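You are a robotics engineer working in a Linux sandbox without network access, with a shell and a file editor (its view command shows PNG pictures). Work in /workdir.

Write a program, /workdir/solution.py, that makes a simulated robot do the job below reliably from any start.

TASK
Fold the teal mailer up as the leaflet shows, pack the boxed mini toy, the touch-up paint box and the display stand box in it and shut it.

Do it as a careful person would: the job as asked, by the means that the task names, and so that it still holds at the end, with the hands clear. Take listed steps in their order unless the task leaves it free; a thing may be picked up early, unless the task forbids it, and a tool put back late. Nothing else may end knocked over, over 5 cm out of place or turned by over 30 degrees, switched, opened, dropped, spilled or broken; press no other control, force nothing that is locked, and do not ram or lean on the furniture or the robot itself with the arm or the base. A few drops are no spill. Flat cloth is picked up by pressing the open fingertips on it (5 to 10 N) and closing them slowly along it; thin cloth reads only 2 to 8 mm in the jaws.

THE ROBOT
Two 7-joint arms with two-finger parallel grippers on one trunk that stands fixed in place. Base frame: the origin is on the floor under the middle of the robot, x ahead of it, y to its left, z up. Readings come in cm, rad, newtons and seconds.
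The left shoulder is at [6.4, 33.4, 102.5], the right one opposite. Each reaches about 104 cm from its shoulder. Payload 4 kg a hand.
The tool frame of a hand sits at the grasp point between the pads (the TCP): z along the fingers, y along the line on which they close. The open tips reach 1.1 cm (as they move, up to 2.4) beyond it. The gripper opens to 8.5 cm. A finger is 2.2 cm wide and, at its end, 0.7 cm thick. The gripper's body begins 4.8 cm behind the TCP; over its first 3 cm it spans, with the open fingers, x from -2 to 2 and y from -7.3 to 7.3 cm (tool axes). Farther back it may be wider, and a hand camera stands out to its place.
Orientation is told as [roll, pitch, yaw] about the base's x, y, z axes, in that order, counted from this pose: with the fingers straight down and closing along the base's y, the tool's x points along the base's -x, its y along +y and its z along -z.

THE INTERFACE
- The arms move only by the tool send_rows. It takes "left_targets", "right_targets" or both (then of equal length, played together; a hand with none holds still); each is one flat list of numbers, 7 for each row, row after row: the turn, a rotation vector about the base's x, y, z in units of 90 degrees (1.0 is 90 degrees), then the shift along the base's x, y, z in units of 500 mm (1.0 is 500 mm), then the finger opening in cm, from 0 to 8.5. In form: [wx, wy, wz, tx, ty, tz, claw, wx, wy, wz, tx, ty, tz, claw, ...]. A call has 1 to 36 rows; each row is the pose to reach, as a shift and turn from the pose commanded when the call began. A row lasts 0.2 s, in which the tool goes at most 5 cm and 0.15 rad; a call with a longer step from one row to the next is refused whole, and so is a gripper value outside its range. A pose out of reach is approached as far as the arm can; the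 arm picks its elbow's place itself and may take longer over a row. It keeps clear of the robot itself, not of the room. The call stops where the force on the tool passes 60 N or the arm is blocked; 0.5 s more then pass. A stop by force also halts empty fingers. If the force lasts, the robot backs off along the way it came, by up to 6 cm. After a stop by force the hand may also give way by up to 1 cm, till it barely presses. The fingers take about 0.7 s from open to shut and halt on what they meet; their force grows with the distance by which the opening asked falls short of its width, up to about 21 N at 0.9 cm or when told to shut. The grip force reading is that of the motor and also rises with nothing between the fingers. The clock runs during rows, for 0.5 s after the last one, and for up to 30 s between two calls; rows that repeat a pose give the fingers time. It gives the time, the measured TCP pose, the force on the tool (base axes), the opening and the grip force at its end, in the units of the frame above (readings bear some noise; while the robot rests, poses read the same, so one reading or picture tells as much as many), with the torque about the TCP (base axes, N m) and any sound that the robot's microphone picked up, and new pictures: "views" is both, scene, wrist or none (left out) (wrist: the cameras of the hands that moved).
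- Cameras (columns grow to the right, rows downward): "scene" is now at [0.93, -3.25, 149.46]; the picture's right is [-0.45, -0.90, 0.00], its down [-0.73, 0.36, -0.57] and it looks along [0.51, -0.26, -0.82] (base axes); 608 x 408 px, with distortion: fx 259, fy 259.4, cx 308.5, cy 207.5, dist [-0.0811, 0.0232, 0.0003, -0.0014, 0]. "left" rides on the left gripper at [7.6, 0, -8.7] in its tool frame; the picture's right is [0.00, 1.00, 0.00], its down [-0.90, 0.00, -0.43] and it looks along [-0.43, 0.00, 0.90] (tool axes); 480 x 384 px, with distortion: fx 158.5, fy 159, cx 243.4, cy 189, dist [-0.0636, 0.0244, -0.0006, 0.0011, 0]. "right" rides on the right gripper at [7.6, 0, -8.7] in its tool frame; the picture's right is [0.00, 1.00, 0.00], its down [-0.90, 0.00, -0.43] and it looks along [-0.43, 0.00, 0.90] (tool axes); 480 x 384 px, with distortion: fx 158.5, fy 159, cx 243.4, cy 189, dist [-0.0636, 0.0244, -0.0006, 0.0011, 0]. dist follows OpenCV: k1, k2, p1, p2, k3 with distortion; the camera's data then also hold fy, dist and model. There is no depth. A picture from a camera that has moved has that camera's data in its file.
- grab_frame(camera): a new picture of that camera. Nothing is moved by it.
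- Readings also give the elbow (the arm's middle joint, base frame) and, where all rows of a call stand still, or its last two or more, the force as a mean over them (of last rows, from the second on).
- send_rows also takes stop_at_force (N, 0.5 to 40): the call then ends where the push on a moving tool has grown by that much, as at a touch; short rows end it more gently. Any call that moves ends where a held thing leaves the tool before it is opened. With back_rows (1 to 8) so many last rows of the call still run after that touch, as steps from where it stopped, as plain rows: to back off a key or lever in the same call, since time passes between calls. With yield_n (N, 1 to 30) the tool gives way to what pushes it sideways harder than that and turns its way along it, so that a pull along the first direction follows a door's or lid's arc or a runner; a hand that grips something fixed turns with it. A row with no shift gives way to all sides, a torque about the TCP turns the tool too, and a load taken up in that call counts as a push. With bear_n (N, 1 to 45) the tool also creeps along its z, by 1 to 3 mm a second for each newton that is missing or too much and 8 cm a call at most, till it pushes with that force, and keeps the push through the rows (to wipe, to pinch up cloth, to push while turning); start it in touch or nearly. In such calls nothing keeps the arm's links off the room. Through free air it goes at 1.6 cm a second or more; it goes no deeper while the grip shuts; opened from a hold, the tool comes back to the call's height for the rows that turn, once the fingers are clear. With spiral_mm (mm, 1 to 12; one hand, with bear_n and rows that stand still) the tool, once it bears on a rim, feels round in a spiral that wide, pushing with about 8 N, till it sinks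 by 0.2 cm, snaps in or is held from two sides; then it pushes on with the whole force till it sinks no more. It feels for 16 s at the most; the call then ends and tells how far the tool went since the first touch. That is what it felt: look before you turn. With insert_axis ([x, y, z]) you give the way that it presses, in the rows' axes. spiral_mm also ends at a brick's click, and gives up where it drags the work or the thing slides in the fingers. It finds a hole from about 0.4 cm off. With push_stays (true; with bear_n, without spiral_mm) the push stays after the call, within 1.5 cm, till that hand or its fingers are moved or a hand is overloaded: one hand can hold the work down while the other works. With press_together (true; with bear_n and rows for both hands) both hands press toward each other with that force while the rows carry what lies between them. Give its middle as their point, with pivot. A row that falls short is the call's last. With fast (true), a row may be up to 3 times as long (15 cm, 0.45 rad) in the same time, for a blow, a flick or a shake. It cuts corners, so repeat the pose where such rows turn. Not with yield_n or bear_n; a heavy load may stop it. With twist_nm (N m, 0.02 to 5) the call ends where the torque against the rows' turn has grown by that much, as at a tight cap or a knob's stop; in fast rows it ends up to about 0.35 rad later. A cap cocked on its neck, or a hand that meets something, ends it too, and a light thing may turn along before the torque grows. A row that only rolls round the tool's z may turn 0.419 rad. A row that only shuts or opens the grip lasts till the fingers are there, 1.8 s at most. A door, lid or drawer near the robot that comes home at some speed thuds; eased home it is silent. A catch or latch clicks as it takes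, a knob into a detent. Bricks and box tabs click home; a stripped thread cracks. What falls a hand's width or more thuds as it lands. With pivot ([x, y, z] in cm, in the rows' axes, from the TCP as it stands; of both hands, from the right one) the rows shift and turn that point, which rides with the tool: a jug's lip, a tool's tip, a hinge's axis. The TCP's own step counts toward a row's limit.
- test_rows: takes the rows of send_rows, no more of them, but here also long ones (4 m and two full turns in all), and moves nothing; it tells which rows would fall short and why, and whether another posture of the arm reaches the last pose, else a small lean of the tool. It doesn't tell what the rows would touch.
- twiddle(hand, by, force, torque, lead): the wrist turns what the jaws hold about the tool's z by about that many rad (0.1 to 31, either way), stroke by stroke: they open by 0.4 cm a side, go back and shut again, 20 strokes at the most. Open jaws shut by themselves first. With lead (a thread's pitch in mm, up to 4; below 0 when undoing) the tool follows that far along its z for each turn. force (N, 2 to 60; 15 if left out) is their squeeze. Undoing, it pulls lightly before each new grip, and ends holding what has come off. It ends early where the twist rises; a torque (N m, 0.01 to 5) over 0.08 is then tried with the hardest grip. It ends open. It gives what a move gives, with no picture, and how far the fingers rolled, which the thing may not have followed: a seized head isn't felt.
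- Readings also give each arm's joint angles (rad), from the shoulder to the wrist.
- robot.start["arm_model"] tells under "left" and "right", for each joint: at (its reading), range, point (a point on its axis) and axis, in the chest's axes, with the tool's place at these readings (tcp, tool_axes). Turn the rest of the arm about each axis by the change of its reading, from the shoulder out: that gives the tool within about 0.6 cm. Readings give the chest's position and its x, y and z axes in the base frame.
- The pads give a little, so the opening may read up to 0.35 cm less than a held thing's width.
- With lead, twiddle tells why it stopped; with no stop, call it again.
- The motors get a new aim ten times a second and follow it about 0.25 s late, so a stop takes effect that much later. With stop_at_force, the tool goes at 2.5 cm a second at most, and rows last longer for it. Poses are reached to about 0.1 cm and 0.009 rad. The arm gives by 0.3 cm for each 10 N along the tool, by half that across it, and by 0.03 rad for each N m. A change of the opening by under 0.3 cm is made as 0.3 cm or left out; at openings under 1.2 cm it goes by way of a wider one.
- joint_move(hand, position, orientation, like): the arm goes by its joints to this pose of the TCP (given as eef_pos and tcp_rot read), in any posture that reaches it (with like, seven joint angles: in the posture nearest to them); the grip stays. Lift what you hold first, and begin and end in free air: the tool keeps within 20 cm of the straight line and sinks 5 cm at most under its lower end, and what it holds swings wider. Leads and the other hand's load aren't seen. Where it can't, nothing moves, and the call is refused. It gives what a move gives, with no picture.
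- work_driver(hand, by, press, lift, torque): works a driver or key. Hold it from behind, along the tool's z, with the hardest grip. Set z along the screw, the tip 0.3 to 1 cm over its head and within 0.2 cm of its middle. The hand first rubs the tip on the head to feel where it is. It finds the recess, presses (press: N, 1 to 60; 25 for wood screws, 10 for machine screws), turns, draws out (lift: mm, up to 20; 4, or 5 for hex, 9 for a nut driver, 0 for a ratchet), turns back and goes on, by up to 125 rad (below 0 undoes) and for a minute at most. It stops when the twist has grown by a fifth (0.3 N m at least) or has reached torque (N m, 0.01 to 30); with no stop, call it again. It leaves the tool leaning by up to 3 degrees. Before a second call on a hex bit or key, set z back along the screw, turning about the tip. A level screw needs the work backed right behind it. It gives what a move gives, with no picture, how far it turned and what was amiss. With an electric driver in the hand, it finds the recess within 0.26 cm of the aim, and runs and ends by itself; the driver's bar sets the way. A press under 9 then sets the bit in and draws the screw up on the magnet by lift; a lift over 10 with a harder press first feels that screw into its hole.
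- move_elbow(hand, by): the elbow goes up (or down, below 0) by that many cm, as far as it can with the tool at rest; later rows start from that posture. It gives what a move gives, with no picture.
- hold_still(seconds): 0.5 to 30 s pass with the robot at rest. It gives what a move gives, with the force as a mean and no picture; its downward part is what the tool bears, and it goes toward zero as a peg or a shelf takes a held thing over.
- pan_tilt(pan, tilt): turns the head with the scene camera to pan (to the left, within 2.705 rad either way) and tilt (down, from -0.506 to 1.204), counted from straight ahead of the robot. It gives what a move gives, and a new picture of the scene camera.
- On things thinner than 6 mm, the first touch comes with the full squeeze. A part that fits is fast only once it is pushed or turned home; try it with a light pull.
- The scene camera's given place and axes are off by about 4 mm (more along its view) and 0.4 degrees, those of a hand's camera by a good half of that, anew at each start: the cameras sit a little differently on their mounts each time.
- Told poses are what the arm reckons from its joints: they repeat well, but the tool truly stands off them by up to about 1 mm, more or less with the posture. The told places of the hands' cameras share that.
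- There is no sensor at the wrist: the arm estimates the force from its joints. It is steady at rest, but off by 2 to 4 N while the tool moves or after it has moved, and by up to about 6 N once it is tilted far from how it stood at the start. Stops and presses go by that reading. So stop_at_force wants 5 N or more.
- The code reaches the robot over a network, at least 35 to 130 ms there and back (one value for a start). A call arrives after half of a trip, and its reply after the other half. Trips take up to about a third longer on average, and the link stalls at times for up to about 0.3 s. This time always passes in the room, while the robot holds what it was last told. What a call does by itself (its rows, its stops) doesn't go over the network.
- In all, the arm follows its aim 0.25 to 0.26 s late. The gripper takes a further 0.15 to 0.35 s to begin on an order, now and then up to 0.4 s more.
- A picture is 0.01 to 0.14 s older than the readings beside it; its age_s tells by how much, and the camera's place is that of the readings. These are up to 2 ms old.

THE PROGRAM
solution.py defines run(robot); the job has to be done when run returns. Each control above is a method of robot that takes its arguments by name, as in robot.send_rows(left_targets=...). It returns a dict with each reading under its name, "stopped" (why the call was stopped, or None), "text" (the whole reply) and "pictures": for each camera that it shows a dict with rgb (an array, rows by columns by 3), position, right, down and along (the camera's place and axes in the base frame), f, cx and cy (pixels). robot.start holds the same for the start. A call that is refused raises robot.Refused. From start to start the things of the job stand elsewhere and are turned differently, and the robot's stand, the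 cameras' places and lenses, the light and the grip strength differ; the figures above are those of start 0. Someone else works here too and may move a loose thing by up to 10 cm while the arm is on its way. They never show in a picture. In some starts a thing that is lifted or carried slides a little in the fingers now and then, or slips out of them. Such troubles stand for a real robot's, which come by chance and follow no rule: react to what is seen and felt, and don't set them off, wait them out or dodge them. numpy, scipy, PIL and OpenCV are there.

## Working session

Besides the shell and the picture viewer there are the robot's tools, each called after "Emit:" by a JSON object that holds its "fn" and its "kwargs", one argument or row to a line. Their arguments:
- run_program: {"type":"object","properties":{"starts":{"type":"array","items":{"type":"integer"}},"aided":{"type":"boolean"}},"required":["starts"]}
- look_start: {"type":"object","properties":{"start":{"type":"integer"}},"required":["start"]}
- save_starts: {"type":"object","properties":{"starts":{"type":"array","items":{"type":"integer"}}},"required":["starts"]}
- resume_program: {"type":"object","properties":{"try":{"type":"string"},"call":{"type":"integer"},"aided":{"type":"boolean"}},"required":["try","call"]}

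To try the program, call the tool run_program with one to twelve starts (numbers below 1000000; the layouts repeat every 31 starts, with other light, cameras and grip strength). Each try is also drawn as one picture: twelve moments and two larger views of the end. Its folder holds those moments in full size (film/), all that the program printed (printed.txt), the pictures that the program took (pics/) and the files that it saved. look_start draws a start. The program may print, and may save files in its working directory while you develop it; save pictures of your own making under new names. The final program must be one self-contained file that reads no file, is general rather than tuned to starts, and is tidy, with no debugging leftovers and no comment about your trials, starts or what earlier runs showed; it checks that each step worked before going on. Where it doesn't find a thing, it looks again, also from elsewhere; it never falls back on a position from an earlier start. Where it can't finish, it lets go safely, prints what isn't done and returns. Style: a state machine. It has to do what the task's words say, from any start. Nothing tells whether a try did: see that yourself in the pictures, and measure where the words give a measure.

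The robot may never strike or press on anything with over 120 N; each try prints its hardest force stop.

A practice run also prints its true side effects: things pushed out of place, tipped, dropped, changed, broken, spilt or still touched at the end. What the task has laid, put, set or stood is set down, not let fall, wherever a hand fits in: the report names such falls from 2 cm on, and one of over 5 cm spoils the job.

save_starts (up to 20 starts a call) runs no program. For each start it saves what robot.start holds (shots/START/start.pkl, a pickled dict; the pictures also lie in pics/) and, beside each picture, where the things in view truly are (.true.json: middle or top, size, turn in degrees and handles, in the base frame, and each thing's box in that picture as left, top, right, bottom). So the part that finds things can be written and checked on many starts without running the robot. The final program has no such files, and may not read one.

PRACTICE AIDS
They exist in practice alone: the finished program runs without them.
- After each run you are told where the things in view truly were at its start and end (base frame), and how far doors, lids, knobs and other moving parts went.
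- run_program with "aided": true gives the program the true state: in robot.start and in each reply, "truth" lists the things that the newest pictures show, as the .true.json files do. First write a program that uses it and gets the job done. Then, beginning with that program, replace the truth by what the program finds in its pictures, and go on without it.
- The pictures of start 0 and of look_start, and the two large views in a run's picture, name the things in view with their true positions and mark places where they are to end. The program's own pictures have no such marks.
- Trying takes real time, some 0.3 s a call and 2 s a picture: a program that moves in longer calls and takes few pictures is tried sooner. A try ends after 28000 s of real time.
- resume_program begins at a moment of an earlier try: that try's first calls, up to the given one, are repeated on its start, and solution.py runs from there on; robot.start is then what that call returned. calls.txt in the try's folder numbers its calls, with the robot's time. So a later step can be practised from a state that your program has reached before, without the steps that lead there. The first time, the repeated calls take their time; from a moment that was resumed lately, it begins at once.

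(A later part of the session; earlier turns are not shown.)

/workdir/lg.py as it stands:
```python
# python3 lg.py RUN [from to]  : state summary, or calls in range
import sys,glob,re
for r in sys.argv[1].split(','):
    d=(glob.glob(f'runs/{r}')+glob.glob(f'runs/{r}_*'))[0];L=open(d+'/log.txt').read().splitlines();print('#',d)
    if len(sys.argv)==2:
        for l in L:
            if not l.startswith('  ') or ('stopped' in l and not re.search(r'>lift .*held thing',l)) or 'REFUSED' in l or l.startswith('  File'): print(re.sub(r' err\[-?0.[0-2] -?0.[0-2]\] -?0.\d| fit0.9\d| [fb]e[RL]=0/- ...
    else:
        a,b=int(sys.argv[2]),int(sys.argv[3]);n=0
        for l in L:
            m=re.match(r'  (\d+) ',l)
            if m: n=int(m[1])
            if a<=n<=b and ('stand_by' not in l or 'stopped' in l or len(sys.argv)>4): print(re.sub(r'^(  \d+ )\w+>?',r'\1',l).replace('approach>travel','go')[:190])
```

```bash
cd /workdir && python3 lg.py 056 | cut -c1-170; python3 lg.py 049_start6 301 345 | cut -c1-150;  python3 lg.py 049_start6,049_start16,049_start17 | grep "pack" | cut -c1-170
```

```text
# runs/056_start18
pressed  425 d[-0.6 -2.2]12.2 lid=80.5 flap=51.0 wR=88.3 wL=88.5 front=90.0
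after    434 d[-0.0 0.1]0.5 lid=49.6 flap=51.0 wR=88.1 wL=88.0 front=90.0
== shut 434-449 M(55.6 9.1 -69) err[0.1 0.6] 0.3
== lid place 449-462 M(56.1 8.3 -83) err[0.0 0.3] 0.5 mini@[0.1 0.9 1.6]2 paint@[-4.9 0.6 1.2]0 stand@[5.1 1.2 1.1]9
== flap 462-481 M(56.1 8.3 -82) flap=54/54
== shut 481-498 M(56.0 8.3 -83) lid=90/90 flap=90/90
real 342 s
# runs/049_start6
  305 pick>travel r25 p[33.5 24.7 5.9] F[-0 -0 0] w5.85
  307 pick r7 p[32.7 25.5 0.6] F[0 -0 1] w5.85
  308 pick>clasp>grip r5 p[32.7 25.5 0.7] F[0 -0 0] w5.44
  309 pick>clasp>grip r5 p[32.7 25.5 0.7] F[0 -0 -0] w5.17
  310 pick>clasp>grip r5 p[32.7 25.5 0.7] F[0 -0 -0] w4.85
  311 pick>clasp>grip r5 p[32.7 25.4 0.7] F[-0 0 -1] w4.44
  312 pick>clasp>grip r5 p[32.7 25.4 0.7] F[-0 0 -1] w4.17
  313 pick>clasp>grip r5 p[32.7 25.4 0.7] F[-0 -0 -1] w3.84
  314 pick>clasp>grip r5 p[32.7 25.4 0.7] F[-0 -0 -1] w3.60
  315 pick>clasp>grip r5 p[32.7 25.4 0.7] F[-0 -0 -1] w3.88
  316 pick>clasp>grip r5 p[32.7 25.4 0.7] F[-0 -0 -1] w3.55
  317 pick r4 p[32.7 25.4 4.0] F[-1 0 -2] w3.55
  318 carry>travel r18 p[29.0 19.7 3.9] F[2 1 -1] w3.40 stopped in row 5 (right hand): the held thing left the tool; the commanded pose is now the mea
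  319 carry>travel r13 p[16.0 -1.0 4.0] F[1 1 -0] w3.40
!! pack 319 Trouble('the item has slipped in the fingers')
== pack 301-319 t726 M(51.6 -9.0 -78) err[0.2 0.3] 1.3 fit0.95 lid=0/1 wR=0/-31 mini[0.1 -0.1]-1 paint[0.4 -0.6]7
  320 put_down r6 p[16.0 -1.0 0.6] F[1 1 2] w3.40
  321 put_down>grip r6 p[16.0 -1.0 0.6] F[1 1 2] w5.59
  322 put_down r4 p[16.0 -1.0 3.6] F[0 1 -1] w5.59
  323 let_go>grip r6 p[16.0 -1.0 3.7] F[1 0 0] w8.13
  324 let_go r4 p[16.0 -3.2 9.2] F[1 1 -2] w8.13
  325 let_go>lift r2 p[16.0 -3.3 13.0] F[-0 1 -2] w8.13
  333 pick>travel r23 p[32.8 23.6 5.9] F[-1 -1 -2] w5.76
  335 pick r7 p[32.2 24.5 0.6] F[-0 1 2] w5.76
  336 pick>clasp>grip r5 p[32.2 24.5 0.7] F[-0 1 0] w5.47
  337 pick>clasp>grip r5 p[32.2 24.5 0.8] F[-0 1 0] w5.17
  338 pick>clasp>grip r5 p[32.2 24.5 0.7] F[-0 1 0] w4.88
  339 pick>clasp>grip r5 p[32.2 24.6 0.8] F[-0 1 -0] w4.49
  340 pick>clasp>grip r5 p[32.2 24.6 0.7] F[-0 1 -0] w4.17
  341 pick>clasp>grip r5 p[32.2 24.5 0.7] F[-1 1 -0] w3.88
  342 pick>clasp>grip r5 p[32.3 24.5 0.7] F[-1 1 -0] w3.60
  343 pick r4 p[32.2 24.5 3.9] F[-1 -0 -1] w3.60
  344 carry>travel r18 p[16.0 -1.1 4.0] F[1 1 0] w3.60
  318 pack>carry>travel r18 p[29.0 19.7 3.9] F[2 1 -1] w3.40 stopped in row 5 (right hand): the held thing left the tool
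!! pack 319 Trouble('the item has slipped in the fingers')
== pack 301-319 M(51.6 -9.0 -78) err[0.2 0.3] 1.3 lid=0/1 wR=0/-31 mini[0.1 -0.1]-1 paint[0.4 -0.6]7
== pack 329-353 M(51.7 -9.0 -78) err[0.1 0.3] 1.4 lid=0/1 wR=0/-31 mini[0.1 -0.1]1 paint[0.3 -0.6]6 stand@[4.9 1.0 1.1]10
== pack 353-378 M(51.7 -9.1 -78) err[0.2 0.2] 1.1 lid=0/1 wR=0/-31 mini[0.0 -0.0]0 stand@[4.9 1.0 1.1]10 paint@[-4.8 0.6 1.2]-3
== pack 378-400 M(51.7 -9.0 -78) err[0.2 0.3] 1.2 lid=0/1 wR=0/-31 paint@[-4.8 0.6 1.2]-3 stand@[5.0 1.0 1.1]10 mini@[0.3 0.4 1.6]1
== pack 400-404 M(51.7 -9.0 -78) err[0.1 0.3] 1.1 lid=0/1 wR=0/-31 mini@[0.3 0.4 1.6]1 paint@[-4.8 0.6 1.2]-3 stand@[5.0 1.0 1.1]10
== pack 268-292 M(55.7 3.0 -75) err[0.0 0.7] 2.2 lid=0/1 wR=0/-32 mini[-3.3 1.9]-61 paint[0.5 -0.5]-4 stand@[4.9 1.1 1.1]7
== pack 292-317 M(55.7 3.0 -75) err[0.1 0.7] 2.4 lid=0/1 wR=0/-32 mini[-29.0 -66.7]-70 stand@[4.9 1.1 1.1]7 paint@[-4.9 0.8 1.2]1
!! pack 323 Trouble('the boxed mini toy is not where it seemed to be')
== pack 317-323 M(55.7 3.1 -75) err[0.0 0.7] 2.3 lid=0/1 wR=0/-32 mini[0.1 -0.0]0 paint@[-4.9 0.8 1.2]1 stand@[4.9 1.1 1.1]7
== pack 330-351 M(55.7 3.1 -75) err[0.0 0.7] 2.2 lid=0/1 wR=0/-32 paint@[-5.0 0.9 1.2]0 stand@[4.9 1.1 1.1]7 mini@[-0.0 0.7 1.6]2
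== pack 351-355 M(55.7 3.0 -75) err[0.0 0.7] 2.1 lid=0/1 wR=0/-32 mini@[-0.0 0.7 1.6]2 paint@[-5.0 0.9 1.2]0 stand@[4.9 1.1 1.1]7
== pack 233-257 M(54.6 -1.4 -71) err[0.0 0.1] 1.3 lid=0/0 mini[-0.2 -0.1]-2 paint[0.1 -0.0]1 stand@[4.8 0.8 1.1]9
== pack 257-282 M(54.6 -1.4 -71) err[0.1 0.1] 1.3 lid=0/0 mini[-0.2 -0.1]-2 stand@[4.9 0.7 1.1]9 paint@[-4.8 0.3 1.2]-1
!! pack 288 Trouble('the boxed mini toy is not where it seemed to be')
== pack 282-288 M(54.6 -1.3 -71) err[0.1 0.1] 1.2 lid=0/0 mini[-0.1 0.1]-0 paint@[-4.8 0.3 1.2]-1 stand@[4.9 0.7 1.1]9
  310 pack>pick>clasp>grip l5 p[-30.3 14.0 1.4] F[1 1 -1] w4.11 stopped in row 5 (left hand): the held thing left the tool
== pack 295-319 M(54.6 -1.3 -71) err[0.1 0.1] 1.2 lid=0/0 paint@[-5.3 0.3 1.2]-2 stand@[4.9 0.8 1.1]9 mini@[0.2 0.2 1.6]1
== pack 319-323 M(54.6 -1.3 -71) err[0.0 0.1] 1.2 lid=0/0 mini@[0.2 0.2 1.6]1 paint@[-5.3 0.3 1.2]-2 stand@[4.9 0.8 1.1]9
```

```bash
cd /workdir && ls && wc -l src/*.py
```

```text
armdata.py
build.sh
clr.py
des.py
dev.py
dev_tail.py
ed.py
exp.py
final.py
geo.py
jt.py
lay.py
lg.py
lib0.py
lib1.py
mall.sh
mk.sh
mock.py
mock2.py
mockjob.py
mv.py
ops.py
ops_v1.py
pics
res.py
runs
rv.py
sh.py
shots
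smoke.py
solution.py
src
start0
t.py
t1.py
t2.py
t3.py
t4.py
t5.py
tmp
v.png
vt.py
vt2.py
vt3.py
vt4.py
x1.py
x2.py
x3.py
x_grip.py
  302 src/a_geom.py
  367 src/b_vision.py
  250 src/c_moves.py
  180 src/d_plan.py
  178 src/e_hands.py
  637 src/f_job.py
 1914 total
```

```bash
cd /workdir && cat src/a_geom.py
```

```text
"""Fold the teal mailer as its leaflet shows, pack the three small boxes in it and shut it.

Lengths are in cm and angles in degrees. The mailer's frame has its origin on the table under the
middle of the base, x to the right and y toward the lid. A side is +1 (right) or -1 (left) and
names both a side of the mailer and the hand that works there.
"""
import re
from collections import Counter, namedtuple
from contextlib import suppress
from itertools import product

import cv2
import numpy as np
from scipy.optimize import least_squares, minimize
from scipy.spatial.transform import Rotation

TABLE_Z = 74.0
SIDES = (1, -1)
HAND = {1: 'right', -1: 'left'}
CAMERAS = ('scene', 'right', 'left')
ITEMS = {'boxed mini toy': (4.2, 7.5, 2.6),
         'touch-up paint box': (3.6, 7.0, 1.8),
         'display stand box': (3.6, 5.0, 1.6)}


class Trouble(Exception):
    """A step did not go as it should."""


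# ---------------------------------------------------------------- geometry

def vec(*values):
    return np.array(values if len(values) > 1 else values[0], float)


def cos(angle):
    return np.cos(np.radians(angle))


def sin(angle):
    return np.sin(np.radians(angle))


def wrap(angle):
    return (angle + 180) % 360 - 180


def bearing(v):
    return np.degrees(np.arctan2(v[1], v[0]))


def length(v):
    return np.linalg.norm(v, axis=-1)


def turn(axis, angle):
    """Rotation matrix about a unit axis."""
    x, y, z = axis
    k = np.array([[0, -z, y], [z, 0, -x], [-y, x, 0]])
    return np.eye(3) + sin(angle) * k + (1 - cos(angle)) * k @ k


def rx(angle):
    return turn((1, 0, 0), angle)


def ry(angle):
    return turn((0, 1, 0), angle)


def rz(angle):
    return turn((0, 0, 1), angle)


def rotvec(matrix):
    return Rotation.from_matrix(matrix).as_rotvec()


def box_corners(low, high):
    return vec(list(product(*zip(low, high))))


def box_distance(points, low, high):
    """Signed distance of points from an axis-parallel box."""
    gap = np.maximum(np.subtract(low, points), np.subtract(points, high))
    return length(np.maximum(gap, 0)) + np.minimum(gap.max(axis=-1), 0)


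# A hand's pose: the point between its fingertips, its axes and its opening.
Pose = namedtuple('Pose', 'p R w')


class Frame:
    """A place and heading on the table top."""

    def __init__(self, x, y, yaw):
        self.x, self.y, self.yaw = x, y, yaw
        self.origin = vec(x, y, TABLE_Z)
        self.R = rz(yaw)

    def to_base(self, points):
        return np.asarray(points, float) @ self.R.T + self.origin

    def from_base(self, points):
        return (np.asarray(points, float) - self.origin) @ self.R

    def place(self, pose):
        return Pose(self.to_base(pose.p), self.R @ pose.R, pose.w)

    def moved(self, dx, dy, dyaw=0):
        return Frame(*self.to_base((dx, dy, 0))[:2], self.yaw + dyaw)

    def toward(self, other, share):
        x, y, _ = self.origin + share * (other.origin - self.origin)
        return Frame(x, y, self.yaw + share * wrap(other.yaw - self.yaw))

    def apart(self, other, radius=10):
        """How far a point at this radius goes from one frame to the other, at most."""
        return length(self.origin - other.origin) + radius * np.radians(abs(wrap(self.yaw - other.yaw)))


# ---------------------------------------------------------------- the mailer

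def rectangle(x0, x1, y0, y1):
    return [(x0, y0), (x1, y0), (x1, y1), (x0, y1)]


def cut_blank():
    """For each panel: its parent, a point of its crease, the way it points from there, its outline."""
    flap = [(7.7, 24.3), (7.7, 28.5), (7.2, 29.5), (6.2, 29.9)]
    wing = [(8.2, 12.5), (9.9, 13.1), (11.5, 14.4), (12.8, 16.1), (13.6, 17.9), (13.6, 21.6), (8.2, 23.5)]
    ear = [(9, 6.45), (14.7, 6.45), (14.7, 10.75), (12, 12.25), (9, 12.25)]
    panels = {'base': (None, None, None, rectangle(-9.3, 9.3, -6.15, 6.15)),
              'front': ('base', (0, -6.15), (0, -1), rectangle(-9, 9, -12.4, -6.15)),
              'back': ('base', (0, 6.15), (0, 1), rectangle(-9, 9, 6.15, 12.4)),
              'lid': ('back', (0, 12.4), (0, 1), rectangle(-8.2, 8.2, 12.4, 24.3)),
              'flap': ('lid', (0, 24.3), (0, 1), flap + [(-x, y) for x, y in flap[::-1]])}
    for s in SIDES:
        for name, parent, x, outline in (
                ('front ear', 'front', 9, [(x, -y) for x, y in ear]),
                ('back ear', 'back', 9, ear),
                ('outer', 'base', 9.3, rectangle(9.3, 15.65, -6.15, 6.15)),
                ('top', ('outer', s), 15.65, rectangle(15.65, 16.3, -5.9, 5.9)),
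                ('inner', ('top', s), 16.3, [(16.3, -5.8), (22.52, -5.6), (22.52, 5.6), (16.3, 5.8)]),
                ('wing', 'lid', 8.2, wing)):
            panels[name, s] = (parent, (s * x, 0), (s, 0), vec(outline) * (s, 1))
    return {name: (*panel[:3], np.c_[panel[3], np.full(len(panel[3]), HALF_CARD)])
            for name, panel in panels.items()}


HALF_CARD = 0.125
PANELS = cut_blank()


def fold(angles):
    """The outlines of all panels, in the mailer's frame, with the creases at these angles.
    With 'rocked', the blank lies on its back wall and lid, and its base stands off the table."""
    rock, back = rx(-angles.get('back', 0) * angles.get('rocked', 0)), vec(0, 6.15, HALF_CARD)
    placed, outlines = {None: (rock, back - rock @ back)}, {}
    for name, (parent, hinge, way, outline) in PANELS.items():
        R, t = placed[parent]
        if angles.get(name):
            point, bend = vec(*hinge, HALF_CARD), turn((way[1], -way[0], 0), angles[name])
            R, t = R @ bend, t + R @ (point - bend @ point)
        placed[name] = R, t
        outlines[name] = outline @ R.T + t
    return outlines


def cover(outline, step=1.0):
    """Points all over a convex outline."""
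    middle, points = outline.mean(axis=0), []
    rings = int(length(outline - middle).max() / step / 1.5) + 1
    for ring in np.arange(1, rings + 1) / rings:
        corners = middle + ring * (outline - middle)
        for a, b in zip(corners, np.roll(corners, -1, axis=0)):
            points.append(np.linspace(a, b, int(length(b - a) / step) + 1, endpoint=False))
    return np.vstack(points + [middle])


def item_corners(size):
    return box_corners((-size[0] / 2, -size[1] / 2, 0), (size[0] / 2, size[1] / 2, size[2]))


# ---------------------------------------------------------------- the robot's body

READING_AXES = np.diag([-1.0, 1.0, -1.0])
FINGERS_DOWN = np.diag([1.0, -1.0, -1.0])
WRIST_BEHIND_TCP = 31.0
REACH = (25.5, 72.5)
EASY_POSTURE = vec(-0.5, 0.6, -0.7, 1.8, -0.3, 0.9, 1.0)


def tip_length(width):
    """How far the fingertips stand out beyond the TCP."""
    return np.sqrt(5.715 ** 2 - (min(width, 8.5) / 2 - 0.51) ** 2) - 3.215


def tool_axes(roll_pitch_yaw):
    return Rotation.from_euler('xyz', roll_pitch_yaw).as_matrix() @ READING_AXES


def aim(camera, toward=0, lean=0, side=1):
    """Fingers down with the camera on that bearing, then the wrist leant over toward a bearing.
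    For side -1 it is the mirror image."""
    if side < 0:
        camera, toward = 180 - camera, 180 - toward
    return turn((-sin(toward), cos(toward), 0), lean) @ rz(camera) @ FINGERS_DOWN


def unaim(R):
    """The camera's bearing and the lean, as a level vector, of a hand's axes."""
    toward, lean = bearing(-R[:, 2]), np.degrees(np.arccos(np.clip(-R[2, 2], -1, 1)))
    return bearing(turn((-sin(toward), cos(toward), 0), -lean) @ R[:, 0]), lean * vec(cos(toward), sin(toward))


def wrist_of(pose):
    return pose.p - pose.R[:, 2] * (WRIST_BEHIND_TCP + tip_length(pose.w))


def hand_boxes(width):
    """Boxes around the parts of a hand, in tool axes from the fingertips: (lows, highs)."""
    half, parts = width / 2, []
    for x, y0, y1, u0, u1 in ((1.1, half, half + 0.7, 0, 0.7), (1.1, half, half + 1.3, 0.7, 4),
                              (2, half, min(7.3, half + 3.3), 4, 5.6),
                              (2, 0.6 * half, np.clip(half + 3.3, 4.9, 7.3), 5.6, 7.2)):
        parts += [(-x, x, y0, y1, u0, u1), (-x, x, -y1, -y0, u0, u1)]
    knuckle = 6.3 + min(1, half / 3)
    parts += [(-2, 2, -knuckle, knuckle, 7.2, 11), (-3.75, 3.75, -4.2, 4.2, 9, 15), (-6, -3, -2.5, 2.5, 10, 15),
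              (3, 9.5, -2.3, 2.3, 10, 14), (0, 8, -4.5, 4.5, 15, 19.5), (-4.5, 4.5, -4.5, 4.5, 15, 35)]
    x0, x1, y0, y1, u0, u1 = vec(parts).T
    return np.c_[x0, y0, -u1], np.c_[x1, y1, -u0]


BOX_GRID = vec(list(product((0, 0.5, 1), (0, 0.5, 1), (0, 0.25, 0.5, 0.75, 1))))


def hand_points(pose):
    """Points on each box of a hand: boxes by points by 3."""
    low, high = hand_boxes(pose.w)
    return (low[:, None] + BOX_GRID * (high - low)[:, None]) @ pose.R.T + pose.p


def hand_gap(pose, points):
    local = (points - pose.p) @ pose.R
    local = local[length(local + (0, 0, 15)) < 28]
    return box_distance(local[:, None], *hand_boxes(pose.w)).min() if len(local) else 20.0


def load_gap(pose, points):
    """How far points are from an item in the fingers, however it is turned."""
    offset = points - pose.p
    return np.maximum(length(offset[:, :2]) - 4.3, np.abs(offset[:, 2]) - 1.5).min()


class Arm:
    """Kinematics of one arm, in the base frame."""

    def __init__(self, start, hand):
        model, chest = start['arm_model'][hand], vec(start['chest position'])
        self.zero = vec(model['at'])
        self.low, self.high = vec(model['range']).T
        self.points = vec(model['point']) + chest
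        self.axes = vec(model['axis']) / length(vec(model['axis']))[:, None]
        self.tcp = vec(model['tcp']) + chest
        self.R = tool_axes(start[hand + '_tcp_rot'])
        self.shoulder = self.points[1]

    def forward(self, joints):
        """The TCP, the tool's axes, and each joint's place and axis."""
        R, t, places, axes = np.eye(3), np.zeros(3), [], []
        for point, axis, angle in zip(self.points, self.axes, np.degrees(joints - self.zero)):
            places.append(R @ point + t)
            axes.append(R @ axis)
            step = turn(axis, angle)
            R, t = R @ step, t + R @ (point - step @ point)
        return R @ self.tcp + t, R @ self.R, vec(places), vec(axes)

    def inverse(self, pose, joints):
        """Joint angles for a pose, going on from the given ones, and the error that is left."""
        goal, joints = pose.p - pose.R[:, 2] * tip_length(pose.w), vec(joints)
        for attempt in range(25):
            tcp, R, places, axes = self.forward(joints)
            error = np.r_[(goal - tcp) / 30, rotvec(pose.R @ R.T)]
            if attempt and np.abs(error).max() < 2e-3:
                break
            jacobian = np.vstack([np.cross(axes, tcp - places).T / 30, axes.T])
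            ease = 0.1 * (EASY_POSTURE - joints) * (0, 0, 1, 0, 0.5, 0, 0.2) * (attempt < 3)
            step = ease + jacobian.T @ np.linalg.solve(jacobian @ jacobian.T + 2e-3 * np.eye(6), error - jacobian @ ease)
            joints += step / max(1, np.abs(step).max() / 0.4)
            joints[1::2] = np.clip(joints[1::2], self.low[1::2], self.high[1::2])
        return joints, np.abs(error).max()

    def links(self, joints, count=10):
        """Points along the upper arm and the forearm."""
        places = self.forward(vec(joints))[2]
        return np.vstack([np.linspace(places[1], places[3], count), np.linspace(places[3], places[5], count)])

    def margin(self, wrists):
        """How far these places of the wrist lie inside the arm's reach."""
        distance = length(wrists - self.shoulder)
        return np.minimum(distance - REACH[0], REACH[1] - distance)
```

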